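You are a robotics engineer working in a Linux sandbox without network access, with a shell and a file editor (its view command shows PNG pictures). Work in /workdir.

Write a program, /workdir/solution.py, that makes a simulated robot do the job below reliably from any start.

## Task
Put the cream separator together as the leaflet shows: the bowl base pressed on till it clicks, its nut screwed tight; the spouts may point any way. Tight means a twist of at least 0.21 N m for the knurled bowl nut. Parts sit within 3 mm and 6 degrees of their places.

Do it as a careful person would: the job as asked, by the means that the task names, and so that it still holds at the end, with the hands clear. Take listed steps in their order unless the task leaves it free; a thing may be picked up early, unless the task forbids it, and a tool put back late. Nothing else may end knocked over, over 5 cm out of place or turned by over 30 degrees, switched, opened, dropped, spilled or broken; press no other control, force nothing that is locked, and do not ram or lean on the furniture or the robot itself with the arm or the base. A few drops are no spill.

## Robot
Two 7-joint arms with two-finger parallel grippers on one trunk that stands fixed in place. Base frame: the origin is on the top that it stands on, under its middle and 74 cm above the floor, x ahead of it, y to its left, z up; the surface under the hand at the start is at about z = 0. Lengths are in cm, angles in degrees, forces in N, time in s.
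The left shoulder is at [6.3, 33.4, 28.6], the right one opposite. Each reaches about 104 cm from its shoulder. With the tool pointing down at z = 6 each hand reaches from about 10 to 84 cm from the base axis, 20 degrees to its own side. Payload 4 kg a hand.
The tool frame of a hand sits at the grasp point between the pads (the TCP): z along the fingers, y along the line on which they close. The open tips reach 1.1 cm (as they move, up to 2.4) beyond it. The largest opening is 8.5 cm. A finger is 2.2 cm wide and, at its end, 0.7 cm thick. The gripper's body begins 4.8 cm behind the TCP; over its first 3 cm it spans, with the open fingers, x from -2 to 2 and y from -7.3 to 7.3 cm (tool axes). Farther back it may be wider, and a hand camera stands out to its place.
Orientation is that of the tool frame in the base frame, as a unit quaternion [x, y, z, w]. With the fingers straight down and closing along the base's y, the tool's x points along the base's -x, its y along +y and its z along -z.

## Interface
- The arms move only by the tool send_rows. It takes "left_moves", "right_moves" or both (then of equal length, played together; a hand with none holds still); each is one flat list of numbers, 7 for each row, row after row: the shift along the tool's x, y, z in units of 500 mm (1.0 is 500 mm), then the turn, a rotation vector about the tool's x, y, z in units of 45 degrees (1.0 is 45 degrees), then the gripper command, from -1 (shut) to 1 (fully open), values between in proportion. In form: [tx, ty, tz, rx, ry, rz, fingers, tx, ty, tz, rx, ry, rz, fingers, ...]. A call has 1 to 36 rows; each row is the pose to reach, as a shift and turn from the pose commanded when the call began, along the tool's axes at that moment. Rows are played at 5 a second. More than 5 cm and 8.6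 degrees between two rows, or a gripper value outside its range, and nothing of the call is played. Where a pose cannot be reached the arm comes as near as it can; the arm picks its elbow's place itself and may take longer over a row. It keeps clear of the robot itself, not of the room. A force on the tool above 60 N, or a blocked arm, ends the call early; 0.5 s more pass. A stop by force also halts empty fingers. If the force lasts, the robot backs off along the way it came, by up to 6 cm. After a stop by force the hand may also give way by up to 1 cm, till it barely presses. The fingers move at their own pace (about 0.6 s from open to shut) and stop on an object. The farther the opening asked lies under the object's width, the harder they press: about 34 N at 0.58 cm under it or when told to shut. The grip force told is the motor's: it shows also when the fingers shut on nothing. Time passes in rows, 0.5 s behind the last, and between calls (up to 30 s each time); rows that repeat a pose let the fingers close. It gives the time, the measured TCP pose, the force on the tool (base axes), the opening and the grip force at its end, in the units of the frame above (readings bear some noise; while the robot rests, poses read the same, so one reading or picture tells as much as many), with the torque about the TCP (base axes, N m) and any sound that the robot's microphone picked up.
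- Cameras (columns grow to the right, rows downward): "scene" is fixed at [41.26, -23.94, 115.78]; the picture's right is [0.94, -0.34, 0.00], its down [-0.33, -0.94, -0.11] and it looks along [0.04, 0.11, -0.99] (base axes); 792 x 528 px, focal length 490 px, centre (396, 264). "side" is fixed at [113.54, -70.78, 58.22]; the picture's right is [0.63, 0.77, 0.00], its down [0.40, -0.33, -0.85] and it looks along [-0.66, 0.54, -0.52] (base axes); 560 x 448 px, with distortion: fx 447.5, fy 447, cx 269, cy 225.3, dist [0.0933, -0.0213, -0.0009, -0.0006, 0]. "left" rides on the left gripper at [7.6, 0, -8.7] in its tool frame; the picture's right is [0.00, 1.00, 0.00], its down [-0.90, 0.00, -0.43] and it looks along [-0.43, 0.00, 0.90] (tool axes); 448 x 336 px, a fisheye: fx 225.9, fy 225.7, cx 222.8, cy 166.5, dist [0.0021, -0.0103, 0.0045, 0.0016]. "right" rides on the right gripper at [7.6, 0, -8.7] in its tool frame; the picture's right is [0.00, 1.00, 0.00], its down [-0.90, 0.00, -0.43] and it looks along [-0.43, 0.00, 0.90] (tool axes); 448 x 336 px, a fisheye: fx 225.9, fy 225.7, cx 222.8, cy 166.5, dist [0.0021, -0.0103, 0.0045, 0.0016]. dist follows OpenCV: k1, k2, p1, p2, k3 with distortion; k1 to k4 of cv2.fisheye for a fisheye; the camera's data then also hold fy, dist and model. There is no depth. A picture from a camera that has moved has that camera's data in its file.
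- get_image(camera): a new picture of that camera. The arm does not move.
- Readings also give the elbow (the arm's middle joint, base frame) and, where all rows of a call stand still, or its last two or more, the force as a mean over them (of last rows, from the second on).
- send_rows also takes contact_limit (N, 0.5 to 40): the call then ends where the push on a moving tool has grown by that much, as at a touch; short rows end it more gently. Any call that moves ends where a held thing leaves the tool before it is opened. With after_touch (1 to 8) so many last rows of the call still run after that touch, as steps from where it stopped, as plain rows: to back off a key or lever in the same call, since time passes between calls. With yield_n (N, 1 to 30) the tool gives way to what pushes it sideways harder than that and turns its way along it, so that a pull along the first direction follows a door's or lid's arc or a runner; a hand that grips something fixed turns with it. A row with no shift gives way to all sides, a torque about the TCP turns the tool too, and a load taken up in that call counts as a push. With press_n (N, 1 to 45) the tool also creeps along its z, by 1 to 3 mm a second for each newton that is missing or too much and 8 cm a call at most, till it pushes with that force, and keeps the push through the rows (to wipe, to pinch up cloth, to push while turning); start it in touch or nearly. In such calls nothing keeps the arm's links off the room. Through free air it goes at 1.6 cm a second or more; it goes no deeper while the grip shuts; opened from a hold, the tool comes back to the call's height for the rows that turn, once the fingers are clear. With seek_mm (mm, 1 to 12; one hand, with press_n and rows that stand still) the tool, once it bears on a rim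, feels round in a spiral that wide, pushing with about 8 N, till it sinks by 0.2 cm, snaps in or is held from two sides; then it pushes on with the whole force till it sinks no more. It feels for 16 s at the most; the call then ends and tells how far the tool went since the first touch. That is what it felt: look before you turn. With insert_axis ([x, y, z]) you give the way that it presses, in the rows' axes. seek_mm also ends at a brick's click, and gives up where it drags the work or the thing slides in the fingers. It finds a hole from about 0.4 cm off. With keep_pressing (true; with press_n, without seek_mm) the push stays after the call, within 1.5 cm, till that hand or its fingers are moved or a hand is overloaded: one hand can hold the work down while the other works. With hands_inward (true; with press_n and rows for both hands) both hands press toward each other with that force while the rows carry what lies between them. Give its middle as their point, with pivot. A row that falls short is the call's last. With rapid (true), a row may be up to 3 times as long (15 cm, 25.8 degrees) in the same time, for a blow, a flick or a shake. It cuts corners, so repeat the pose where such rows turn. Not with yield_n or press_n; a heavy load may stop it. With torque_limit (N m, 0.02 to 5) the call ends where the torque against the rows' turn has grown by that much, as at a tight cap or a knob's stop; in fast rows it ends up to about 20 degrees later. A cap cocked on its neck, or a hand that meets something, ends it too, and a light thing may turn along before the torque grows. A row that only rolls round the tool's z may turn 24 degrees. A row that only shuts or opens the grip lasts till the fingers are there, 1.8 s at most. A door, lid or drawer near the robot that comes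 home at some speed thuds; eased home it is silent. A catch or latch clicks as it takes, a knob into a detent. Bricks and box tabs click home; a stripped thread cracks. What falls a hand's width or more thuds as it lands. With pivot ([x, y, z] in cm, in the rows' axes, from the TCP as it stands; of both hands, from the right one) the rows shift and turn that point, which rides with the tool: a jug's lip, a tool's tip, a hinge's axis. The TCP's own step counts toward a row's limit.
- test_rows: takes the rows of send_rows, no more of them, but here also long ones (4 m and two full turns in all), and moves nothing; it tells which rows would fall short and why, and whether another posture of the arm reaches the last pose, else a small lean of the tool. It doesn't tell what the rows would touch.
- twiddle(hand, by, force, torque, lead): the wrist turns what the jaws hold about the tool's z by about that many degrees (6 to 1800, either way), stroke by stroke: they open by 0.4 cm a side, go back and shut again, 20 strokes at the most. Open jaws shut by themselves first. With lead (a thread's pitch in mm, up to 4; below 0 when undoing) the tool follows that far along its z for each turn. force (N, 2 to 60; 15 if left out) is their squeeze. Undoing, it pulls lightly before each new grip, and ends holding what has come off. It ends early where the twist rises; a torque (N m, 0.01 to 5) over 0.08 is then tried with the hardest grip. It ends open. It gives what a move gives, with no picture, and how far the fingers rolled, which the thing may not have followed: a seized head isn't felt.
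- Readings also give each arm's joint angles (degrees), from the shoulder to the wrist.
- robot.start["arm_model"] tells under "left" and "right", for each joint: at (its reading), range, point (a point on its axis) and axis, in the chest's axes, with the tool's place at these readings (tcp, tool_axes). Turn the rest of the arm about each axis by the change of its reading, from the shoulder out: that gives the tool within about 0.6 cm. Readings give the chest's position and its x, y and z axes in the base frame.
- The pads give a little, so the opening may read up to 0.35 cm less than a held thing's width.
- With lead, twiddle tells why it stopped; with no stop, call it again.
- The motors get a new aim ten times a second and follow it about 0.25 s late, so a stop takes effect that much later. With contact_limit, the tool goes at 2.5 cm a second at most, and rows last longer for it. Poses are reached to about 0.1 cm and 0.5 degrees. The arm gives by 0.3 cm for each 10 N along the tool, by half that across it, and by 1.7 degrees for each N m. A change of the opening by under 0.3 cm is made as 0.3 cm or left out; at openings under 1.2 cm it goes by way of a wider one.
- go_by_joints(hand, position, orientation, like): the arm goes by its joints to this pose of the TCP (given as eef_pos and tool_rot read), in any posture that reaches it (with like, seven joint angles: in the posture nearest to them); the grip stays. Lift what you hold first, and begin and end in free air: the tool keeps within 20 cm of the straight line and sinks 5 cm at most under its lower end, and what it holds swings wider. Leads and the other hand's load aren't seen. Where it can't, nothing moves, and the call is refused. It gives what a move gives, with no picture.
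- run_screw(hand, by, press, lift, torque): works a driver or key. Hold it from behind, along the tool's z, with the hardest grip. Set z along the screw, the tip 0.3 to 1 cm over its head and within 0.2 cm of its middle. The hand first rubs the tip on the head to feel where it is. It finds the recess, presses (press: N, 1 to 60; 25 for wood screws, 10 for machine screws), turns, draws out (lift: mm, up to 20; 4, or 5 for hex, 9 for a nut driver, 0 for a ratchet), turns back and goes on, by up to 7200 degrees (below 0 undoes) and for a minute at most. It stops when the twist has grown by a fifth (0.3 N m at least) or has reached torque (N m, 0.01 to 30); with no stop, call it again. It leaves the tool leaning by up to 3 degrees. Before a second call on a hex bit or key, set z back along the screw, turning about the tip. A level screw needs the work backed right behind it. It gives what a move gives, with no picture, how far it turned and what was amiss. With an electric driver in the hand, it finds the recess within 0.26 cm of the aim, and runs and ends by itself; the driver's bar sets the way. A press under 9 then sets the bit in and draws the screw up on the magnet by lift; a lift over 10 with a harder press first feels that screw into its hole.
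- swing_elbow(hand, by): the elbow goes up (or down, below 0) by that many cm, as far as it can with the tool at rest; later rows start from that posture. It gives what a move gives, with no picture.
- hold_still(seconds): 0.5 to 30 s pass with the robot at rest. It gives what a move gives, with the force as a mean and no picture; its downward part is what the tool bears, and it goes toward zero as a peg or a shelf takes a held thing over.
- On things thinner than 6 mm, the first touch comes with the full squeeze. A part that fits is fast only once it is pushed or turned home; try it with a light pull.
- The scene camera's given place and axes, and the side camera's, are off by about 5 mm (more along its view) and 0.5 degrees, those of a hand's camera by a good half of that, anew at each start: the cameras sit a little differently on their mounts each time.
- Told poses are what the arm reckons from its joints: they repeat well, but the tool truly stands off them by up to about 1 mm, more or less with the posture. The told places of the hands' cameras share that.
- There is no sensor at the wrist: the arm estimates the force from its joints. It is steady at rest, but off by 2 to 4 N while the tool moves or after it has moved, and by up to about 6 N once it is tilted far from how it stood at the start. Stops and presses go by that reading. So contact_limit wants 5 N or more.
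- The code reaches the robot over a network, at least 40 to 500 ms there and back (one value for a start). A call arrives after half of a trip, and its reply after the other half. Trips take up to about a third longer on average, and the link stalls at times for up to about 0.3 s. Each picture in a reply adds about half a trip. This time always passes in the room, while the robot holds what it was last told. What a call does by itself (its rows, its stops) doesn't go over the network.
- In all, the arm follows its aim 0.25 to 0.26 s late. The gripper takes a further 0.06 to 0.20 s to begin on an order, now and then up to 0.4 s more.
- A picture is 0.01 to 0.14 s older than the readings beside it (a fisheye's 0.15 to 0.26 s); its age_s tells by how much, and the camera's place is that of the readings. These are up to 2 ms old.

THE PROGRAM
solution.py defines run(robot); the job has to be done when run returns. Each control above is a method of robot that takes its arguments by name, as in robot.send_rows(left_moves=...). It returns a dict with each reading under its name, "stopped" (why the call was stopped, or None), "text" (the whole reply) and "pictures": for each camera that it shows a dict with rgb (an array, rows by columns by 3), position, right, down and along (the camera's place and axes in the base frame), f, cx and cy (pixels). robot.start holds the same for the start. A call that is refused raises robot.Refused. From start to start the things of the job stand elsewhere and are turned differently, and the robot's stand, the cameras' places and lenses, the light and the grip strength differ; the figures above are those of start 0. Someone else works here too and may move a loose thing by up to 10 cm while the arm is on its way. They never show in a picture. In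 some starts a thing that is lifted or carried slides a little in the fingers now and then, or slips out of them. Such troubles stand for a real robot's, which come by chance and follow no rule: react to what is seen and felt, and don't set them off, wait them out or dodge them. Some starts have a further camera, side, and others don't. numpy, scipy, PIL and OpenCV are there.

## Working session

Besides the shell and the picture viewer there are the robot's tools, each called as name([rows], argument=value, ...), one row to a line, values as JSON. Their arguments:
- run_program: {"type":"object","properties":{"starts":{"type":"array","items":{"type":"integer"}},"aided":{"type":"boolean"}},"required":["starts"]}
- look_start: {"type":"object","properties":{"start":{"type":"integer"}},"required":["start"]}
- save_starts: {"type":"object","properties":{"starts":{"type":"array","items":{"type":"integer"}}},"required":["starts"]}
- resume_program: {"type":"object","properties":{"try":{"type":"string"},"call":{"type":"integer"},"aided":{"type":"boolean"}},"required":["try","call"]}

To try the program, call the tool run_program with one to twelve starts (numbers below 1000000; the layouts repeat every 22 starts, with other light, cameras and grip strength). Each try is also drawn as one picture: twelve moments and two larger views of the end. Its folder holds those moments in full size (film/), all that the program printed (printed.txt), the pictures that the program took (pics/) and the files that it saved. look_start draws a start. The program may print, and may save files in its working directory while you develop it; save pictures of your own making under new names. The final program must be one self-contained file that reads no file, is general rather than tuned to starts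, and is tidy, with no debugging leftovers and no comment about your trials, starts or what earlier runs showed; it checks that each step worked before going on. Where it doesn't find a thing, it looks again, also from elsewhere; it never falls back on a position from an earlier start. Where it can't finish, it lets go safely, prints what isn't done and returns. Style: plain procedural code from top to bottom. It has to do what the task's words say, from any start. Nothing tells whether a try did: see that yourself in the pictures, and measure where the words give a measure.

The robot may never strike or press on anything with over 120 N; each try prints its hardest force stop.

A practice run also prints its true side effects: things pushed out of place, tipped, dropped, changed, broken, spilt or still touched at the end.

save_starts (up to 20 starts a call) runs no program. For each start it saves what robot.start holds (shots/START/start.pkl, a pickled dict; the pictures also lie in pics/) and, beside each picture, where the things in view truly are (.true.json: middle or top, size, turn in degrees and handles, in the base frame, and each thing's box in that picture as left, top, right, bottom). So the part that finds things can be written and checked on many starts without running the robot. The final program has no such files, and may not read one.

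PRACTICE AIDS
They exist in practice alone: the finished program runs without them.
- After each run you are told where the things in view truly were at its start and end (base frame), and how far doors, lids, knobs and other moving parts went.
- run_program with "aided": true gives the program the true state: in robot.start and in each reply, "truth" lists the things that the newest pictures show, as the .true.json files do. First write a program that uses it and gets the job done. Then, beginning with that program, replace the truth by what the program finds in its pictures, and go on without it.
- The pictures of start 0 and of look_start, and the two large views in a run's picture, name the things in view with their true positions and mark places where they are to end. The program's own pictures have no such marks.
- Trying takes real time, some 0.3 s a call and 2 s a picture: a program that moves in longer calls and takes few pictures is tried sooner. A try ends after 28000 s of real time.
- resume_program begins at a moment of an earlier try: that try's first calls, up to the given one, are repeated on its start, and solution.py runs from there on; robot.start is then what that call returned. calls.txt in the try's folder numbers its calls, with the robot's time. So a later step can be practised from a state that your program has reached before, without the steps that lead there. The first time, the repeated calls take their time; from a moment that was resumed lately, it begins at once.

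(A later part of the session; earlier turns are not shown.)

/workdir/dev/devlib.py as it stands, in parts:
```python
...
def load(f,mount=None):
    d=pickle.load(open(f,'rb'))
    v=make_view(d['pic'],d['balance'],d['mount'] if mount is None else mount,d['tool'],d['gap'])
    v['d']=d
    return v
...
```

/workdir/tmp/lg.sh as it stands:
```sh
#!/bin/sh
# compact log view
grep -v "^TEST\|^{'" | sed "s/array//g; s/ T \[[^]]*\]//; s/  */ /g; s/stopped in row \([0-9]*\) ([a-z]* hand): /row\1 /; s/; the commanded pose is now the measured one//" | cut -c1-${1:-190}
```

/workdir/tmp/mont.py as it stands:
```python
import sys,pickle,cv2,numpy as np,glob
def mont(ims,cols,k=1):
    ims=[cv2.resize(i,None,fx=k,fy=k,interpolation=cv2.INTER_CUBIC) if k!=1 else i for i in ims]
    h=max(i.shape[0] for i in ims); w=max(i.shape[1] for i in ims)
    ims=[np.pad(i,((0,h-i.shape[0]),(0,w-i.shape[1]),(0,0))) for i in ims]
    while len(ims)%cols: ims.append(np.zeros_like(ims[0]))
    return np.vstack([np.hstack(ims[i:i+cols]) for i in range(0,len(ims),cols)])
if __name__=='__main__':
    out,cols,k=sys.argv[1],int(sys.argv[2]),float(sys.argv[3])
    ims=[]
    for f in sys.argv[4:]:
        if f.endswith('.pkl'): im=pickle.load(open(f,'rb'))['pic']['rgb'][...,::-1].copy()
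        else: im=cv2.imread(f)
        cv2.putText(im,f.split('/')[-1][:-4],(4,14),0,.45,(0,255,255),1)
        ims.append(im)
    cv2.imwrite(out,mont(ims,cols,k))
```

```bash
cd /workdir; cat dev/devlib.py; python3 - <<'E'
import pickle,glob
for f in sorted(glob.glob('runs/018_start15/v4[3-9]*.pkl')):
    d=pickle.load(open(f,'rb'))
    t={x['name']:(x['centre'],x['tilt']) for x in d['truth']}
    print(f.split('/')[-1], t.get('milk tank'), t.get('skim milk spout'), t.get('cream spout'))
E
```

```text
import sys,pickle,glob,os,time
sys.path.insert(0,'/workdir/tmp')
_src=''.join(open('/workdir/dev/'+f).read() for f in sorted(os.listdir('/workdir/dev')) if f[0]=='p' and f[1].isdigit() and f.endswith('.py'))
exec(compile(_src,'parts','exec'))
from mont import mont
np.set_printoptions(suppress=True, precision=2, linewidth=220)
def load(f,mount=None):
    d=pickle.load(open(f,'rb'))
    v=make_view(d['pic'],d['balance'],d['mount'] if mount is None else mount,d['tool'],d['gap'])
    v['d']=d
    return v
def draw(v,things,k=3,crop=None,others=()):
    im=cv2.resize(v['d']['pic']['rgb'][...,::-1],None,fx=k,fy=k,interpolation=cv2.INTER_CUBIC)
    cols=[(0,255,0),(255,0,255),(0,255,255),(255,255,0)]
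    for n,(kind,pose) in enumerate(things):
        pts,_=visible_edges(v,kind,pose,others)
        if len(pts)==0: continue
        for p in project(v,pose[0]+pts@frame_of(pose[1]).T):
            cv2.circle(im,(int((p[0]+.5)*k*4-2),int((p[1]+.5)*k*4-2)),4,cols[n%4],-1,cv2.LINE_AA,2)
    if crop is not None:
        c=((project(v,crop[0])+.5)*k).astype(int); r=int(crop[1]*k)
        im=np.pad(im,((r,r),(r,r),(0,0)))[max(c[1],0):c[1]+2*r,max(c[0],0):c[0]+2*r]
    return im

NAMES={'distributor':'bowl distributor','disc':'bowl disc','necked disc':'necked disc','hood':'bowl hood','skim spout':'skim milk spout','cream spout':'cream spout','float chamber':'float chamber','float':'milk float','tank':'milk tank','tap plug':'tap plug'}
KINDS={k.replace(' ',''):k for k in PARTS}
def true_entry(d,kind,near):
    ts=[t for t in (d['truth'] or []) if t['name']==NAMES.get(kind)]
    return min(ts,key=lambda t:np.linalg.norm(np.array(t['centre'])-near),default=None)
v431_left_tank.pkl ([34.1, 69.4, 3.6], 0) ([38.6, 28.1, 9.3], 0) ([39.8, 27.2, 14.8], 0)
v436_left_tank.pkl ([34.2, 69.4, 3.6], 0) ([38.6, 28.1, 9.3], 0) ([39.8, 27.2, 14.8], 0)
v439_left_tank.pkl ([41.2, 29.9, 28.1], 1) ([38.6, 28.1, 9.3], 0) ([39.8, 27.2, 14.8], 0)
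v447_left_tank.pkl ([41.2, 29.9, 23.0], 0) ([38.6, 28.1, 9.3], 0) ([39.8, 27.2, 14.8], 0)
v449_left_tapplug.pkl ([41.2, 29.9, 23.0], 0) ([38.6, 28.1, 9.3], 0) ([39.8, 27.2, 14.8], 0)
v451_left_tapplug.pkl ([41.2, 29.9, 23.0], 0) ([38.6, 28.1, 9.3], 0) ([39.8, 27.2, 14.8], 0)
v456_left_tapplug.pkl ([41.2, 29.9, 23.0], 0) ([38.6, 28.1, 9.3], 0) ([39.8, 27.2, 14.8], 0)
v460_left_tapplug.pkl ([40.2, 32.0, 23.4], 7) ([38.2, 28.9, 9.6], 4) ([38.4, 28.9, 15.4], 6)
v462_left_tapplug.pkl ([41.4, 31.6, 23.2], 4) ([38.5, 28.8, 9.7], 3) ([39.5, 28.3, 15.3], 4)
v464_left_tapplug.pkl ([41.4, 31.6, 23.2], 4) ([38.5, 28.8, 9.7], 3) ([39.5, 28.3, 15.3], 4)
v466_left_tapplug.pkl ([41.4, 31.6, 23.2], 4) ([38.5, 28.8, 9.7], 3) ([39.5, 28.3, 15.3], 4)
v468_left_tapplug.pkl ([41.4, 31.6, 23.2], 4) ([38.5, 28.8, 9.7], 3) ([39.5, 28.3, 15.3], 4)
v473_left_tapplug.pkl ([41.4, 31.6, 23.2], 4) ([38.5, 28.8, 9.7], 3) ([39.5, 28.3, 15.3], 4)
v476_left_tapplug.pkl ([41.4, 31.6, 23.2], 4) ([38.5, 28.8, 9.7], 3) ([39.5, 28.3, 15.3], 4)
v484_left_tapplug.pkl ([41.4, 31.7, 23.2], 4) ([38.5, 28.8, 9.7], 3) ([39.5, 28.3, 15.3], 4)
v486_scene_end.pkl ([41.4, 31.7, 23.2], 4) ([38.5, 28.8, 9.7], 3) ([39.5, 28.3, 15.3], 4)
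```

```bash
cd /workdir; sed -n '/== fit base 0/,$p' runs/018_start21/log.txt | tmp/lg.sh 200 | head -120
```

```text
== fit base 0
plan base left [-15.82 0. 0. ] 5.3
 #43 t=115.6 l [ 27.99 27.31 17.22 -15.74 -0.23 -0.03] F [-1.5, -0.1, 1.5] gap 2.75 0.1 J [ 14 1 0 134 0 45 2] 
spot base [28.02 27.29 0. ] [(([28.09, 27.38, 0. ]), 0.83)]
plan base left [-15.57 0. 0. ] 5.3
 #45 t=117.2 l [ 28.13 27.4 13.42 -15.74 -0.23 -0.03] F [-0.4, -0.1, 0.1] gap 2.75 0.0 J [ 14 7 0 139 0 34 2] 
spot base [28.09 27.38 0. ] [(([28.11, 27.25, 0. ]), 0.86)]
 #47 t=118.2 l [ 28.07 27.29 13.42 -15.74 -0.11 -0.02] F [-0.2, 0.1, -0.4] gap 2.75 0.1 J [ 14 7 0 139 0 34 2] 
 #48 t=120.8 l [ 28.11 27.29 9.2 -15.74 -0.23 -0.03] F [-0.3, 0.3, 0.0] gap 2.75 0.0 J [ 14 15 0 142 0 23 2] 
 #49 t=122.9 l [ 28.08 27.33 7.9 -15.74 -0.23 -0.03] F [-1.0, 0.5, 0.6] gap 2.75 0.2 J [ 14 18 0 144 0 19 2] 
 #50 t=124.3 l [ 28.09 27.29 7.9 -15.74 0.32 0.16] F [-1.1, -0.1, 1.1] gap 1.4 32.2 J [ 15 18 0 144 0 18 1] 
 true in tool bowl distributor [9.58 7.89 4.93] tilt 0 [35.2, 17.1, 3.0]
gripped base [28.11 27.25 0. ] [28.1 27.29 0. ] [0. 0. 1.] 0.91 gap 1.4
 #52 t=125.8 l [ 28.13 27.29 10.42 -15.74 0.32 0.16] F [0.0, -1.1, -2.4] gap 1.4 31.9 J [ 14 12 0 142 0 25 2] 
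FORCED DROP base row 3
 #54 t=129.3 l [41.03 30.04 19.72 -5.62 0.1 0.35] F [-0.8, 0.4, -0.3] gap 0.0 24.0 J [ 9 14 5 113 -1 53 2] 
 #55 t=130.7 l [41.03 30.04 19.72 -5.62 0.1 0.35] F [-0.7, 0.4, -0.4] gap 2.8 0.0 J [ 9 14 5 113 -1 53 2] 
 #56 t=131.6 l [41.05 30.05 22.71 -5.62 0.21 0.35] F [-1.4, -0.5, 0.1] gap 2.8 0.0 J [ 9 11 5 110 -1 59 2] 
 #57 t=132.4 l [41.07 30.05 22.7 -5.62 0.1 0.35] F [-1.7, -0.6, -0.5] gap 2.8 0.0 J [ 9 11 5 110 -1 59 2] 
== fit base 1
 #58 t=133.9 l [30.13 31.09 19.91 -5.62 0.23 -0.1 ] F [-1.6, -0.9, -0.6] gap 8.53 0.1 J [ 8 -1 4 130 0 51 2] 
 #60 t=135.6 l [42.84 36.87 19.96 -5.73 0.13 -0.22] F [-0.9, -2.0, -0.6] gap 8.53 0.1 J [ 3 16 12 110 -4 55 16] 
 #62 t=137.3 l [41.36 22.96 20. -5.73 0.23 0.01] F [-0.5, 0.2, 0.0] gap 8.53 0.0 J [ 20 15 6 110 -2 54 -8] 
likeliest base [(([42.99, 28.59, 10.25]), ([-0.3 , 0.67, -0.68]), 0.51), (([40.53, 30.04, 14.48]), ([-0.14, 0.25, -0.96]), 0.34), (([23.73, 14.25, 6.16]), ([-0.08, -0.98, -0.16]), 0.33)]
plan base left [-65.68 8. 0. ] passing 4.4
 #64 t=169.9 l [ 42.14 30.41 20.03 -65.69 8.3 0.04] F [0.4, 1.9, 1.8] gap 8.53 0.0 J [ -5 13 -3 114 -9 50 74] 
fallen (([42.96, 28.64, 10.15]), ([-0.29, 0.66, -0.7 ])) 0.3762744510565152
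plan base left [-66.22 14. 0. ] passing 3.7
 #66 t=171.8 l [ 42.08 30.6 16.1 -66.06 13.86 -0.03] F [0.1, 0.0, 2.3] gap 8.53 0.0 J [-11 16 -4 120 -19 41 87] 
fallen (([42.92, 28.7 , 10.01]), ([-0.32, 0.63, -0.71])) 0.35156513183116295
 #68 t=172.9 l [ 42.45 30.85 15.86 -66.27 14.22 -4.75] F [-0.9, 0.2, 0.4] gap 8.53 0.0 J [-13 20 -4 116 -19 47 89] 
 #69 t=175.4 l [ 42.55 29.75 11.52 -66.27 14.22 -4.75] F [-0.7, 0.6, 0.5] gap 8.53 0.1 J [-12 25 -6 119 -20 38 90] 
 #70 t=177.6 l [ 42.64 29.42 10.26 -66.27 14.22 -4.75] F [-1.0, 0.0, 1.2] gap 8.53 0.0 J [-12 27 -6 120 -21 36 90] 
 #71 t=179.2 l [ 42.64 29.42 10.26 -66.27 14.22 -4.75] F [-1.1, 0.1, 1.1] gap 0.0 25.5 J [-12 27 -6 120 -21 36 90] 
 true in tool milk float [ 5.14 -7.42 10.07] tilt 0 [51.7, 25.1, 1.2]
gripped base [42.92 28.7 10.01] [42.94 28.69 10. ] [-0.32 0.62 -0.72] 0.36 gap 0.0
 #73 t=180.9 l [ 42.64 29.42 10.26 -66.27 14.22 -4.75] F [-1.1, 0.0, 1.2] gap 8.53 0.1 J [-12 27 -6 120 -21 36 90] 
 #74 t=181.8 l [ 42.66 29.45 13.28 -66.39 14.25 -4.58] F [-1.2, 1.7, 1.4] gap 8.53 0.1 J [-11 23 -6 118 -20 41 88] 
== fit base 2
 #75 t=185.0 l [32.02 30.17 19.97 -7.45 0.1 0.24] F [-1.3, -0.6, 1.0] gap 8.53 0.1 J [ 18 2 13 127 0 51 2] 
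 #77 t=186.7 l [44.85 35.49 19.98 -7.57 -0.02 0.23] F [-1.1, -1.7, 0.2] gap 8.53 0.1 J [ 9 18 16 107 -6 56 18] 
 #79 t=188.5 l [43. 21.64 20.03 -7.57 0.14 -0.34] F [-0.7, -0.1, 0.2] gap 8.53 0.2 J [ 27 18 14 107 -5 56 -4] 
likeliest base [(([40.82, 29.75, 12.02]), ([-0.15, -0.03, -0.99]), 0.52), (([41.01, 29.71, 14.1 ]), ([-0.38, -0.27, -0.89]), 0.42), (([26.67, 14.63, 8.59]), ([-0.66, -0.13, -0.74]), 0.35)]
plan base left [-5.6 0. 0. ] passing 5.4
 #81 t=220.2 l [40.73 30.08 19.63 -5.5 0. -2.41] F [0.3, 1.3, 1.5] gap 8.53 0.1 J [ 16 14 16 114 -8 54 10] 
fallen (([40.82, 29.75, 12.03]), ([-0.16, -0.02, -0.99])) 0.22354636891465346
== fit base 3
 #83 t=221.8 l [29.85 30.9 20. -5.96 0.23 -0.1 ] F [-2.5, 0.0, 0.5] gap 8.53 0.1 J [ 20 -1 15 130 0 51 1] 
 #85 t=223.4 l [42.55 36.51 19.96 -5.96 -0.22 -0.13] F [-0.9, -1.7, -0.3] gap 8.53 0.1 J [ 10 16 19 110 -6 55 19] 
 #87 t=225.1 l [41.07 22.71 19.99 -5.96 -0.11 -0.01] F [-0.5, 0.3, 0.4] gap 8.53 0.1 J [ 27 15 13 111 -4 55 -6] 
likeliest base [(([42.97, 28.46, 10.34]), ([-0.28, 0.69, -0.67]), 0.52), (([40.41, 29.86, 14.33]), ([-0.04, 0.38, -0.92]), 0.36), (([26.95, 18.14, 9.44]), ([-0.25, -0.73, -0.63]), 0.35)]
plan base left [-68.33 8. 0. ] passing 4.4
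 #89 t=255.8 l [ 42.22 30.42 20.15 -68.33 8.24 -0.09] F [0.0, -0.1, -0.7] gap 8.53 0.1 J [ 3 13 7 114 -12 52 79] 
fallen (([42.97, 28.46, 10.34]), ([-0.28, 0.69, -0.67])) 0.3998386807428762
plan base left [-67.9 8. 0. ] passing 4.4
 #91 t=257.8 l [ 42.43 29.91 16.4 -68.26 8.05 -0.23] F [-1.5, -0.1, 0.1] gap 8.53 0.1 J [ 3 17 6 117 -14 44 81] 
fallen (([42.96, 28.45, 10.33]), ([-0.27, 0.69, -0.67])) 0.3852719717901397
 #93 t=258.8 l [ 42.27 29.81 16.36 -67.91 8.07 0.74] F [-1.4, 0.0, 0.1] gap 8.53 0.1 J [ 4 16 6 118 -13 43 80] 
 #94 t=261.6 l [ 42.58 29.29 11.84 -67.91 8.07 0.74] F [-1.3, -1.5, -0.1] gap 8.53 0.1 J [ 3 22 4 121 -16 34 82] 
 #95 t=263.7 l [ 42.64 29.09 10.53 -67.91 8.07 0.74] F [0.0, -1.0, 2.1] gap 8.53 0.1 J [ 3 24 4 122 -17 32 83] 
 #96 t=265.5 l [ 42.71 29.08 10.51 -67.91 8.07 0.74] F [-1.0, -1.4, 1.7] gap 0.0 26.0 J [ 3 24 4 122 -17 32 82] 
 true in tool milk float [ 5.69 -6.7 10.3 ] tilt 0 [51.7, 25.1, 1.2]
gripped base [42.96 28.45 10.33] [42.97 28.34 10.34] [-0.27 0.69 -0.67] 0.33 gap 0.0
 #98 t=267.2 l [ 42.71 29.09 10.5 -67.91 8.07 0.74] F [-1.0, -1.4, 1.8] gap 8.53 0.1 J [ 3 24 4 122 -17 32 82] 
 #99 t=268.1 l [ 42.66 29.09 13.56 -67.91 8.07 0.74] F [0.5, -0.1, -0.5] gap 8.53 0.2 J [ 4 20 5 120 -15 38 80] 
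== fit base 4
 #100 t=271.1 l [32.04 29.95 20. -8.02 -0.01 0.11] F [0.6, -0.6, 0.2] gap 8.53 0.1 J [ 28 2 22 127 -1 51 3] 
 #102 t=272.8 l [44.9 35.2 20.02 -8.02 -0.12 0.11] F [-1.2, -0.6, -0.1] gap 8.53 0.1 J [ 18 19 28 107 -10 57 22] 
 #104 t=274.5 l [43.01 21.41 19.97 -7.91 -0.02 0.23] F [0.0, 0.0, -0.3] gap 8.53 0.1 J [ 35 18 23 107 -8 56 -1] 
likeliest base [(([43.82, 28.71, 9.01]), ([-0.75, 0.38, -0.54]), 0.53), (([41.18, 29.74, 14.12]), ([-0.33, 0.26, -0.91]), 0.43), (([42.96, 28.45, 10.33]), ([-0.27, 0.69, -0.67]), 0.0)]
plan base left [-26.52 0. 0. ] passing 5.7
 #106 t=306.1 l [ 43.24 29.04 19.16 -26.49 -0.03 0.11] F [-1.6, -0.9, -0.1] gap 8.53 0.1 J [ 24 17 22 110 -8 54 29] 
fallen (([43.67, 28.66, 8.85]), ([-0.74, 0.36, -0.56])) 0.5278671666423062
plan base left [-25.63 0. 0. ] passing 5.7
 #108 t=308.0 l [ 43.05 28.97 15.19 -25.54 -0.03 0.11] F [-0.1, 0.7, -0.2] gap 8.53 0.0 J [ 22 21 21 114 -10 46 30] 
fallen (([43.67, 28.65, 8.86]), ([-0.74, 0.37, -0.56])) 0.5205789730976004
 #110 t=309.1 l [ 43. 28.81 15.19 -25.54 0.19 1.22] F [0.2, -0.3, 0.7] gap 8.53 0.1 J [ 24 20 22 115 -9 46 28] 
 #111 t=311.8 l [ 43.06 28.89 10.31 -25.54 0.19 1.22] F [-0.6, -1.3, -1.1] gap 8.53 0.0 J [ 21 26 19 118 -12 37 31] 
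 #112 t=314.0 l [ 43.09 28.88 9.01 -25.54 0.19 1.22] F [-2.1, -1.5, -0.1] gap 8.53 0.0 J [ 21 28 18 119 -13 34 32] 
 #113 t=315.8 l [ 43.08 28.88 9. -25.54 0.19 1.22] F [-2.2, -1.4, 0.0] gap 0.0 26.2 J [ 21 28 18 119 -13 34 32] 
 true in tool milk float [ 9.38 -0.14 7.84] tilt 0 [51.7, 25.1, 1.2]
gripped base [43.67 28.65 8.86] [43.83 28.51 8.95] [-0.78 0.38 -0.5 ] 0.83 gap 0.0
 #115 t=317.4 l [ 43.08 28.88 9. -25.54 0.19 1.22] F [-2.2, -1.5, -0.1] gap 8.47 0.1 J [ 21 28 18 119 -13 34 32] 
 #116 t=318.4 l [ 43.04 28.92 12.06 -25.55 0.31 1.24] F [-1.4, 0.4, -0.9] gap 8.47 0.2 J [ 22 24 20 117 -11 40 30] 
== fit base 5
 #117 t=320.2 l [32.74 30.07 20. -7.11 -0.01 0.11] F [-1.9, -0.6, -1.7] gap 8.47 0.0 J [ 31 3 26 126 -2 51 3] 
 #119 t=321.8 l [45.51 35.37 19.94 -7.11 -0.24 0.1 ] F [-1.7, -0.1, 0.3] gap 8.47 0.1 J [ 20 20 31 106 -12 57 23] 
 #121 t=323.5 l [43.77 21.57 20. -7.22 -0.13 0.22] F [-1.1, -0.7, -0.7] gap 8.47 0.1 J [ 37 19 26 106 -10 57 1] 
likeliest base [(([40.92, 29.59, 11.92]), ([ 0.01, 0.14, -0.99]), 0.52), (([41.02, 30.05, 14.24]), ([-0.4 , -0.25, -0.88]), 0.46), (([27.36, 14.88, 7.87]), ([-0.69, -0.12, -0.71]), 0.39)]
plan base left [-77.38 0. 0. ] passing 4.8
 #123 t=356.5 l [ 40.71 29.65 19.5 -77.25 0.23 2.09] F [0.0, -0.1, -1.1] gap 8.47 0.1 J [ 20 12 17 116 -4 50 76] 
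fallen (([40.91, 29.58, 11.95]), ([ 0.01, 0.16, -0.99])) 0.276618501465216
== fit base 6
 #125 t=359.6 l [29.98 30.84 19.96 -6.31 0.24 -0.22] F [0.7, -0.2, -0.1] gap 8.47 0.1 J [ 26 -1 21 130 0 51 1] 
 #127 t=361.2 l [42.66 36.37 19.92 -6.42 0.13 -0.22] F [-0.6, -0.2, 0.3] gap 8.47 0.0 J [ 17 16 29 111 -10 55 22] 
 #129 t=362.9 l [41.08 22.54 20.01 -6.42 0.24 -0.1 ] F [-0.5, 0.5, -0.4] gap 8.47 0.0 J [ 35 15 23 111 -7 55 -2] 
likeliest base [(([42.96, 28.4 , 10.37]), ([-0.27, 0.7 , -0.66]), 0.52), (([40.52, 29.98, 14.45]), ([-0.09, 0.32, -0.94]), 0.38), (([27.22, 15.61, 9.64]), ([-0.55, 0.01, -0.84]), 0.36)]
plan base left [-68.89 8. 0. ] passing 4.4
 #131 t=395.6 l [ 42.28 30.36 20.21 -69.17 7.76 0.06] F [0.9, -0.2, 0.4] gap 8.47 0.0 J [ 8 13 13 114 -13 52 81] 
fallen (([42.95, 28.41, 10.36]), ([-0.28, 0.7 , -0.66])) 0.3456569182099027
== fit base 7
 #133 t=398.6 l [32.06 29.95 20.03 -7.8 -0.22 -0.13] F [-2.1, -0.4, 0.8] gap 8.47 0.0 J [ 22 2 16 127 -1 52 3] 
 #135 t=400.2 l [44.96 35.1 19.98 -7.91 -0.33 -0.14] F [-1.5, 0.3, -1.2] gap 8.47 0.0 J [ 14 19 22 107 -8 57 20] 
 #137 t=401.9 l [42.96 21.32 20.03 -7.91 -0.24 0.1 ] F [0.9, 1.0, 0.0] gap 8.47 0.2 J [ 31 18 18 107 -6 56 -3] 
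likeliest base [(([40.86, 29.69, 12.11]), ([-0.14, -0. , -0.99]), 0.52), (([41.08, 29.61, 14.25]), ([-0.41, -0.23, -0.88]), 0.45), (([42.95, 28.41, 10.36]), ([-0.28, 0.7 , -0.66]), 0.0)]
plan base left [0.07 0. 0. ] passing 5.4
 #139 t=433.6 l [40.69 29.73 19.64 -0.23 0.23 -0.11] F [-0.9, -2.2, -1.2] gap 8.47 0.1 J [ 23 13 21 114 -6 53 2] 
fallen (([40.85, 29.69, 12.1 ]), ([-0.14, 0. , -0.99])) 0.1955147089103288
LOST base
 #141 t=437.5 l [45.05 57.9 39.04 32.05 0.17 0.19] F [0.0, 0.2, 1.1] gap 8.47 0.0 J [ -8 23 41 67 -15 95 13] 
END housing 0 cpu 284 rss 338
```

View /workdir/runs/018_start21/film.png

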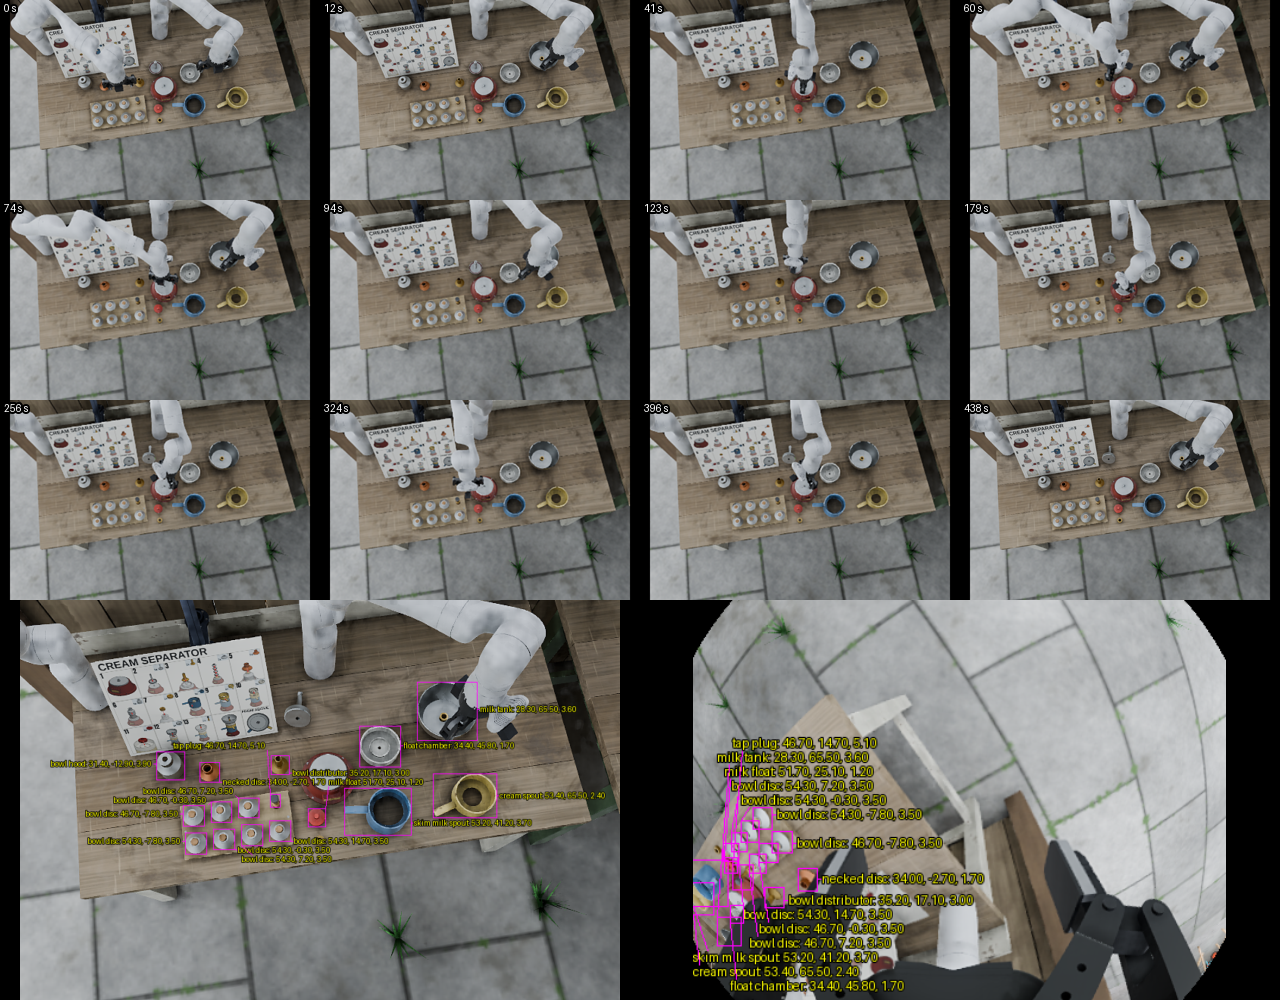

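```bash
cd /workdir; grep -v "^  #" runs/018_start19/log.txt | grep -v "true in tool\|^steady\|^spot" | sed -n '/== fit disc 0/,$p' | tmp/lg.sh 170 | head -170; grep -n "force above\|over the\|60" runs/018_start19/log.txt | grep "\[\"\|\['" | tmp/lg.sh 300 | head
```

```text
== fit disc 0
plan disc right [93.04 0. 0. ] 5.3
plan disc right [93.12 0. 0. ] 5.3
gripped disc [ 63.36 -14.83 2.62] [ 63.33 -14.82 2.62] [0. 0. 1.] 0.88 gap 5.47
FORCED DROP disc row 5
== fit disc 1
likeliest disc [(([ 44.55, -15.95, 5.04]), ([-0.11, 0.42, 0.9 ]), 0.64), (([ 54.79, -13.87, 0.03]), ([-0.02, 0. , 1. ]), 0.59), (([ 54.79, -13.87, 0.03]), ([-0.02, 0. , 1
plan disc right [104.17 -14. 0. ] -0.9
fallen (([ 44.52, -15.99, 5.08]), ([-0.09, 0.43, 0.9 ])) 0.0
== fit disc 2
likeliest disc [(([ 54.79, -13.87, -0.03]), ([-0.01, 0.01, 1. ]), 0.62), (([ 54.79, -13.87, -0.03]), ([-0.01, 0.01, 1. ]), 0.62), (([ 54.79, -13.87, -0.03]), ([-0.01, 0.0
likeliest disc [(([ 44.41, -15.5 , 5.52]), ([0.08, 0.18, 0.98]), 0.62), (([ 54.79, -13.89, -0.03]), ([-0.02, 0.01, 1. ]), 0.57), (([ 54.79, -13.89, -0.03]), ([-0.02, 0.01
plan disc right [36.31 0. 0. ] 0.1
fallen (([ 44.37, -15.47, 5.6 ]), ([0.12, 0.13, 0.98])) 0.5821761052536651
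plan disc right [19.31 0. 0. ] 0.3
 SHORT right [ 44.23 -15.01 10.94 19.31 0. -5.16]
fallen (([ 44.35, -15.44, 5.84]), ([0.18, 0.05, 0.98])) 0.6303186176156946
 SHORT right [ 44.4 -15.5 11.19 19.31 0. 0.86]
touched [-0.07 0.93 5.22 0.02 0.74 -0.64]
 SHORT right [ 44.4 -15.5 11.19 19.31 0. 0.86]
== fit disc 3
 SHORT right [ 34.4 -20.14 20. 25.32 0. 0. ]
likeliest disc [(([ 54.75, -13.87, -0.02]), ([-0.01, 0. , 1. ]), 0.62), (([ 54.75, -13.87, -0.02]), ([-0.01, 0. , 1. ]), 0.62), (([ 54.75, -13.87, -0.02]), ([-0.01, 0. , 
likeliest disc [(([ 45.48, -11.68, 5.15]), ([-0.37, -0.32, 0.87]), 0.73), (([ 41.9 , -11.27, 18.94]), ([-0.13, -0.19, -0.97]), 0.62), (([ 54.79, -13.87, 0.01]), ([-0.02, 
plan disc right [40.13 14. 0. ] -0.5
fallen (([ 45.67, -11.84, 5.05]), ([-0.44, -0.29, 0.85])) 0.7146832935036425
plan disc right [33.55 14. 0. ] -0.8
 SHORT right [ 44.47 -12.63 10.63 33.55 14. -0. ]
fallen (([ 45.87, -11.88, 5.1 ]), ([-0.48, -0.28, 0.83])) 0.7085317857921275
touched [-0.88 -0.63 6.14 -0.01 0.68 0.76]
 SHORT right [ 44.56 -12.53 10.68 33.55 14. -1.83]
== fit disc 4
 SHORT right [ 36.21 -17.14 20. 28.58 0. 0. ]
likeliest disc [(([ 54.8 , -13.86, -0.01]), ([-0.01, -0. , 1. ]), 0.62), (([ 54.8 , -13.86, -0.01]), ([-0.02, -0. , 1. ]), 0.62), (([ 54.8 , -13.86, -0.01]), ([-0.02, -0.
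likeliest disc [(([ 44.42, -12.44, 6.19]), ([ 0.71, 0.39, -0.59]), 0.7), (([ 54.79, -13.89, 0.04]), ([-0.02, 0.01, 1. ]), 0.57), (([ 54.79, -13.89, 0.04]), ([-0.02, 0.01,
plan disc right [28.52 -8. 0. ] passing 0.4
fallen (([ 44.42, -12.46, 6.23]), ([ 0.69, 0.39, -0.6 ])) 0.0
== fit disc 5
likeliest disc [(([ 44.8 , -11.51, 5.25]), ([-0.06, -0.23, 0.97]), 0.72), (([ 54.8 , -13.9 , 0.02]), ([-0.02, 0. , 1. ]), 0.59), (([ 54.8 , -13.9 , 0.02]), ([-0.02, 0. , 
plan disc right [75.54 8. 0. ] 0.1
fallen (([ 44.76, -11.51, 5.16]), ([-0.08, -0.22, 0.97])) 0.0
== fit disc 6
likeliest disc [(([ 54.79, -13.87, -0.05]), ([-0.01, -0.01, 1. ]), 0.63), (([ 54.79, -13.87, -0.05]), ([-0.01, -0.01, 1. ]), 0.63), (([ 54.79, -13.87, -0.05]), ([-0.01, -
likeliest disc [(([ 44.77, -15.35, 5.64]), ([0.23, 0.49, 0.84]), 0.62), (([ 54.79, -13.89, 0.02]), ([-0.02, 0. , 1. ]), 0.57), (([ 54.79, -13.89, 0.02]), ([-0.02, 0. , 1.
plan disc right [ 49.65 -14. 0. ] -1.1
fallen (([ 44.76, -15.32, 5.61]), ([0.22, 0.44, 0.87])) 0.4128456227537274
plan disc right [ 63.3 -14. 0. ] -0.8
fallen (([ 44.67, -15.37, 5.59]), ([0.19, 0.36, 0.91])) 0.48535192672064287
touched [0.27 1.64 4.55 0.4 0.01 0.15]
== fit disc 7
likeliest disc [(([ 44.84, -15.31, 5.43]), ([-0.16, 0.34, 0.93]), 0.64), (([ 54.76, -13.84, 0.1 ]), ([-0., 0., 1.]), 0.6), (([ 54.76, -13.84, 0.1 ]), ([-0., 0., 1.]), 0.6
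plan disc left [-49.07 8. 0. ] -0.7
fallen (([ 44.87, -15.33, 5.5 ]), ([-0.19, 0.35, 0.92])) 0.579969366871193
plan disc left [-60.79 14. 0. ] -0.4
 SHORT left [ 44.18 -14.11 11.03 -60.79 14. 0. ]
fallen (([ 44.94, -15.22, 5.51]), ([-0.2 , 0.32, 0.92])) 0.5670923525246706
 SHORT left [ 44.17 -14.05 11.03 -60.79 14. 1. ]
touched [-0.37 0.68 5.6 -0.15 0.99 -0.18]
 SHORT left [ 44.17 -14.05 11.03 -60.79 14. 1. ]
LOST disc
== fit disc 0
plan disc right [-7.1 0. 0. ] 4.1
plan disc right [-7.04 0. 0. ] 4.6
gripped disc [ 63.27 -25.52 2.62] [ 63.26 -25.53 2.62] [0. 0. 1.] 0.85 gap 5.55
FORCED DROP disc row 4
== fit disc 1
likeliest disc [(([ 49.48, -24.96, 2.05]), ([-0.02, -0.04, -1. ]), 0.82), (([ 49.48, -24.98, 1.75]), ([0.04, 0.06, 1. ]), 0.63), (([ 49.45, -24.95, 1.87]), ([-0.15, 0.09,
plan disc right [71.17 0. 0. ] passing 5.2
fallen (([ 49.49, -24.94, 2.06]), ([-0.02, -0.05, -1. ])) 0.8714394250437966
plan disc right [71.19 0. 0. ] passing 5.2
fallen (([ 49.46, -24.95, 2.01]), ([-0.01, -0.04, -1. ])) 0.8516641831958117
gripped disc [ 49.46 -24.95 2.01] [ 49.44 -24.95 1.93] [-0.03 -0.06 -1. ] 0.8 gap 5.51
hold disc (([-0.01, -0.01, 0.83]), ([-0.06, -0.02, 1. ])) shift [ 0.02 -0.04 0. ] turn 0.9 match 0.63
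hand over 45 [45.96 -0.99 41.97 -5.09 44.92 92.62] [ 46.07 0.87 41.98 0.17 -45. -89.72] (([0. , 0. , 1.07]), ([ 0., 0., -1.]))
hold disc (([-0.22, -0.06, 1.04]), ([ 0., -0., -1.])) shift [-0.01 0.1 -0.01] turn 1.4 match 0.93
hold disc (([-0.22, -0.06, 1.04]), ([ 0., -0., -1.])) shift [0. 0.03 0.02] turn 1.7 match 0.82
down disc 0 False (([ 43.22, -13.4 , 11.28]), ([-0., -0., 1.])) rest 11.3
seated disc 1 [0.08 0.01 0.01] tilt 0.2 match 0.81
== fit disc 0
plan disc right [-2.9 0. 0. ] 5.3
plan disc right [-2.92 0. 0. ] 5.8
gripped disc [ 68.6 -20.14 2.62] [ 68.58 -20.17 2.62] [0. 0. 1.] 0.88 gap 5.47
FORCED DROP disc row 3
== fit disc 1
likeliest disc [(([ 62.53, -19.02, 1.07]), ([ 0.01, -0.05, 1. ]), 0.59), (([ 62.55, -19.04, 1.24]), ([-0.01, 0. , 1. ]), 0.59), (([ 62.55, -19.04, 1.25]), ([-0.01, 0.01, 
likeliest disc [(([ 62.55, -19.05, 1.18]), ([-0.01, 0.01, 1. ]), 0.62), (([ 62.55, -19.04, 1.18]), ([-0.01, 0. , 1. ]), 0.62), (([ 54.82, -13.91, 0.03]), ([-0.03, 0.01, 1
plan disc right [44.39 0. 0. ] 3.6
plan disc right [44.39 0. 0. ] 3.6
touched [0. 0. 0.63 0. 0. 0. ]
gripped disc [ 62.52 -19.08 1.2 ] [ 62.45 -19.08 1.2 ] [0. 0. 1.] 0.77 gap 5.43
hold disc (([-0.03, -0.03, 2.06]), ([ 0., 0., -1.])) shift [0.01 0.01 0.03] turn 0.4 match 0.89
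down disc 0 False (([ 43.11, -13.49, 11.3 ]), ([-0., -0., 1.])) rest 11.3
seated disc 1 [0.07 0.02 0.06] tilt 0.3 match 0.85
== fit disc 0
plan disc right [2.47 0. 0. ] 5.6
plan disc right [2.45 0. 0. ] 5.6
gripped disc [ 68.56 -30.83 2.62] [ 68.55 -30.8 2.62] [0. 0. 1.] 0.89 gap 5.47
FORCED DROP disc row 8
== fit disc 1
likeliest disc [(([ 52.21, -25.29, 1.92]), ([ 0. , -0.05, -1. ]), 0.8), (([ 52.2 , -25.24, 1.28]), ([ 0.03, -0.08, 1. ]), 0.61), (([ 52.22, -25.23, 1.34]), ([-0. , -0.07,
likeliest disc [(([ 52.26, -25.38, 1.97]), ([-0.03, 0.01, -1. ]), 0.77), (([ 52.21, -25.35, 1.78]), ([-0.18, 0.04, 0.98]), 0.63), (([ 52.03, -25.31, 0.42]), ([ 0.22, -0. 
plan disc right [-5. 0. 0.] passing 5.7
fallen (([ 52.27, -25.37, 1.95]), ([-0.03, -0. , -1. ])) 0.8137320947951957
plan disc right [-4.99 0. 0. ] passing 5.7
fallen (([ 52.27, -25.38, 1.99]), ([-0.04, -0. , -1. ])) 0.8273985453630402
gripped disc [ 52.27 -25.38 1.99] [ 52.22 -25.34 1.86] [-0.07 0.02 -1. ] 0.82 gap 5.43
hold disc (([-0.03, 0. , 0.84]), ([-0.07, -0.02, 1. ])) shift [-0.01 0.05 -0.07] turn 0.3 match 0.63
hand over 45 [45.96 -1. 41.99 -5.64 44.9 92.99] [ 45.99 0.83 42.05 0.38 -45. -89.64] (([0. , 0. , 1.07]), ([ 0., 0., -1.]))
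hold disc (([0.09, 0.03, 1.03]), ([-0., -0., -1.])) shift [0.01 0.02 0.1 ] turn 2.3 match 0.89
hold disc (([0.09, 0.03, 1.03]), ([-0., -0., -1.])) shift [-0. -0.04 0.09] turn 2.4 match 0.83
down disc 0 False (([ 43.12, -13.43, 11.31]), ([0., 0., 1.])) rest 11.3
seated disc 1 [ 0.05 -0. 0.02] tilt 0.3 match 0.77
== fit disc 0
plan disc right [-8.18 0. 0. ] 5.1
plan disc right [-8.21 0. 0. ] 5.6
gripped disc [ 73.91 -25.47 2.62] [ 73.91 -25.47 2.62] [0. 0. 1.] 0.85 gap 5.55
FORCED DROP disc row 4
== fit disc 1
likeliest disc [(([ 56.74, -34.18, 0.05]), ([-0.01, -0.02, 1. ]), 0.79), (([ 56.74, -34.18, 0.05]), ([-0.01, -0.02, 1. ]), 0.79), (([ 56.74, -34.18, 0.05]), ([-0.01, -0.0
likeliest disc [(([ 56.72, -34.18, 0.01]), ([-0.02, -0. , 1. ]), 0.71), (([ 56.72, -34.18, 0.01]), ([-0.02, -0. , 1. ]), 0.71), (([ 56.72, -34.18, 0.01]), ([-0.02, -0. , 
plan disc right [29.24 0. 0. ] 5.6
plan disc right [29.24 0. 0. ] 5.6
touched [0. 0. 0.63 0. 0. 0. ]
gripped disc [ 56.71 -34.2 0. ] [ 56.7 -34.21 0. ] [0. 0. 1.] 0.82 gap 5.51
hold disc (([-0.03, -0.05, 2.05]), ([-0., 0., -1.])) shift [-0. 0.01 -0.07] turn 0.6 match 0.90
down disc 0 False (([ 43.25, -13.48, 11.29]), ([ 0., -0., 1.])) rest 11.3
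seated disc 1 [ 0.05 -0. -0.05] tilt 0.6 match 0.78
== fit disc 0
plan disc right [-2.23 0. 0. ] 5.8
plan disc right [-2.22 0. 0. ] 5.8
gripped disc [ 73.84 -36.16 2.62] [ 73.86 -36.15 2.62] [0. 0. 1.] 0.88 gap 5.43
FORCED DROP disc row 3
== fit disc 1
likeliest disc [(([ 59.58, -32.04, 1.95]), ([-0.04, -0.01, -1. ]), 0.8), (([ 59.55, -32.05, 1.59]), ([0.05, 0.08, 1. ]), 0.64), (([ 59.54, -32.02, 1.84]), ([-0.1 , 0.04, 
plan disc right [16.57 0. 0. ] passing 5.6
fallen (([ 59.61, -32.03, 1.96]), ([-0.04, -0.02, -1. ])) 0.8550114894094127
plan disc right [16.58 0. 0. ] passing 5.6
fallen (([ 59.6 , -32.06, 1.95]), ([-0.05, -0.02, -1. ])) 0.8494336457920864
gripped disc [ 59.6 -32.06 1.95] [ 59.6 -32.02 1.91] [-0.06 -0.02 -1. ] 0.85 gap 5.55
hold disc (([-0.01, -0.04, 0.83]), ([-0.07, 0.01, 1. ])) shift [ 0.05 -0.01 -0. ] turn 1.1 match 0.63
hand over 45 [46. -0.99 41.94 -5.62 44.85 94.3 ] [ 46.04 0.84 41.99 -0.11 -45. -90.01] (([0. , 0. , 1.07]), ([ 0., 0., -1.]))
hold disc (([-0.02, 0.01, 1.11]), ([-0., -0., -1.])) shift [0.01 0.01 0.06] turn 1.9 match 0.89
hold disc (([-0.02, 0.01, 1.11]), ([-0., -0., -1.])) shift [-0. -0.06 0.01] turn 2.1 match 0.81
down disc 0 False (([ 43.17, -13.47, 11.27]), ([0., 0., 1.])) rest 11.3
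seated disc 1 [ 0.05 -0.02 0.09] tilt 0.4 match 0.73
== fit disc 0
plan disc right [2.17 8. 0. ] 4.1
plan disc right [2.14 8. 0. ] 4.6
gripped disc [ 79.23 -30.77 2.62] [ 79.2 -30.72 2.62] [0. 0. 1.] 0.75 gap 5.43
FORCED DROP disc row 8
== fit disc 1
likeliest disc [(([ 46.73, -24.13, -0.01]), ([-0.05, -0.01, 1. ]), 0.64), (([ 46.73, -24.13, -0.01]), ([-0.05, -0.01, 1. ]), 0.64), (([ 46.73, -24.13, -0.01]), ([-0.05, -
likeliest disc [(([ 46.69, -24.13, 0. ]), ([-0.02, 0.01, 1. ]), 0.62), (([ 46.69, -24.13, 0. ]), ([-0.02, 0.01, 1. ]), 0.62), (([ 46.69, -24.13, 0. ]), ([-0.02, 0.01, 1. 
plan disc right [-46.97 0. 0. ] 5.4
plan disc right [-47. 0. 0.] 5.4
touched [0. 0. 0.63 0. 0. 0. ]
gripped disc [ 46.68 -24.15 0. ] [ 46.65 -24.06 0. ] [0. 0. 1.] 0.81 gap 5.59
hold disc (([-0.11, -0. , 2.03]), ([-0., -0., -1.])) shift [ 0.03 -0.01 -0.01] turn 1.0 match 0.87
down disc 0 False (([ 43.15, -13.46, 11.31]), ([0., 0., 1.])) rest 11.3
seated disc 1 [ 0.04 0.02 -0.12] tilt 0.4 match 0.74
END disc 8 cpu 363 rss 384
135: #127 t=330.7 r [42.37 -8.84 20.04 25.29 -0.17 0.27] F [1.1, -0.4, -0.4] gap 8.51 0.1 J [ 16 26 -24 97 12 60 -19] ['stops so far: 1, the hardest at 66 N']
136: #129 t=333.1 r [ 48.17 -21.38 20.01 25.18 -0.06 0.25] F [-0.9, 1.5, -1.4] gap 8.51 0.2 J [ -1 26 -24 97 11 60 -1] ['stops so far: 1, the hardest at 66 N']
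169: #160 t=455.2 r [41.99 -5.89 20. 28.96 0.06 0.22] F [0.7, 0.1, 0.3] gap 8.51 0.1 J [ 20 27 -25 94 13 61 -20] ['stops so far: 2, the hardest at 79 N']
198: #189 t=555.6 r [42.67 -8.66 20.12 24.96 -0.16 -0.2 ] F [1.2, 0.0, 0.1] gap 8.51 0.2 J [ 17 26 -24 96 12 60 -20] ['stops so far: 2, the hardest at 79 N']
199: #191 t=558.0 r [ 48.59 -21.27 20.03 25.07 0.02 0.11] F [1.7, -0.7, 0.8] gap 8.51 0.0 J [ 0 26 -22 96 10 60 0] ['stops so far: 2, the hardest at 79 N']
206: #196 t=596.2 l [ 44.35 -14.3 12.38 -60.81 14.66 0.21] F [-3.5, 4.7, 20.2] gap 6.84 0.0 J [52 41 4 85 -8 41 17] ['stops so far: 2, the hardest at 79 N']
209: #198 t=598.0 l [ 44.4 -14.27 12.38 -60.79 14.83 0.84] F [-5.7, 7.0, 39.0] gap 6.84 0.0 J [52 41 5 85 -8 40 17] ['stops so far: 2, the hardest at 79 N']
211: #199 t=599.4 l [ 44.38 -14.25 12.4 -60.95 14.99 0.82] F [-1.7, 2.6, 3.6] gap 6.84 0.1 J [52 40 4 85 -8 40 17] ['stops so far: 2, the hardest at 79 N', 'row3 touch']
213: #200 t=600.5 l [ 44.4 -14.26 12.39 -60.95 15.08 0.88] F [-3.8, 5.7, 21.7] gap 6.84 0.0 J [52 40 4 85 -8 40 17] ['stops so far: 2, the hardest at 79 N']
218: #201 t=608.2 l [44.88 57.55 38.91 32.16 -0.04 1.09] F [0.4, -0.7, 0.7] gap 6.84 0.0 J [ -5 23 44 68 -15 95 13] ['stops so far: 2, the hardest at 79 N']
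```

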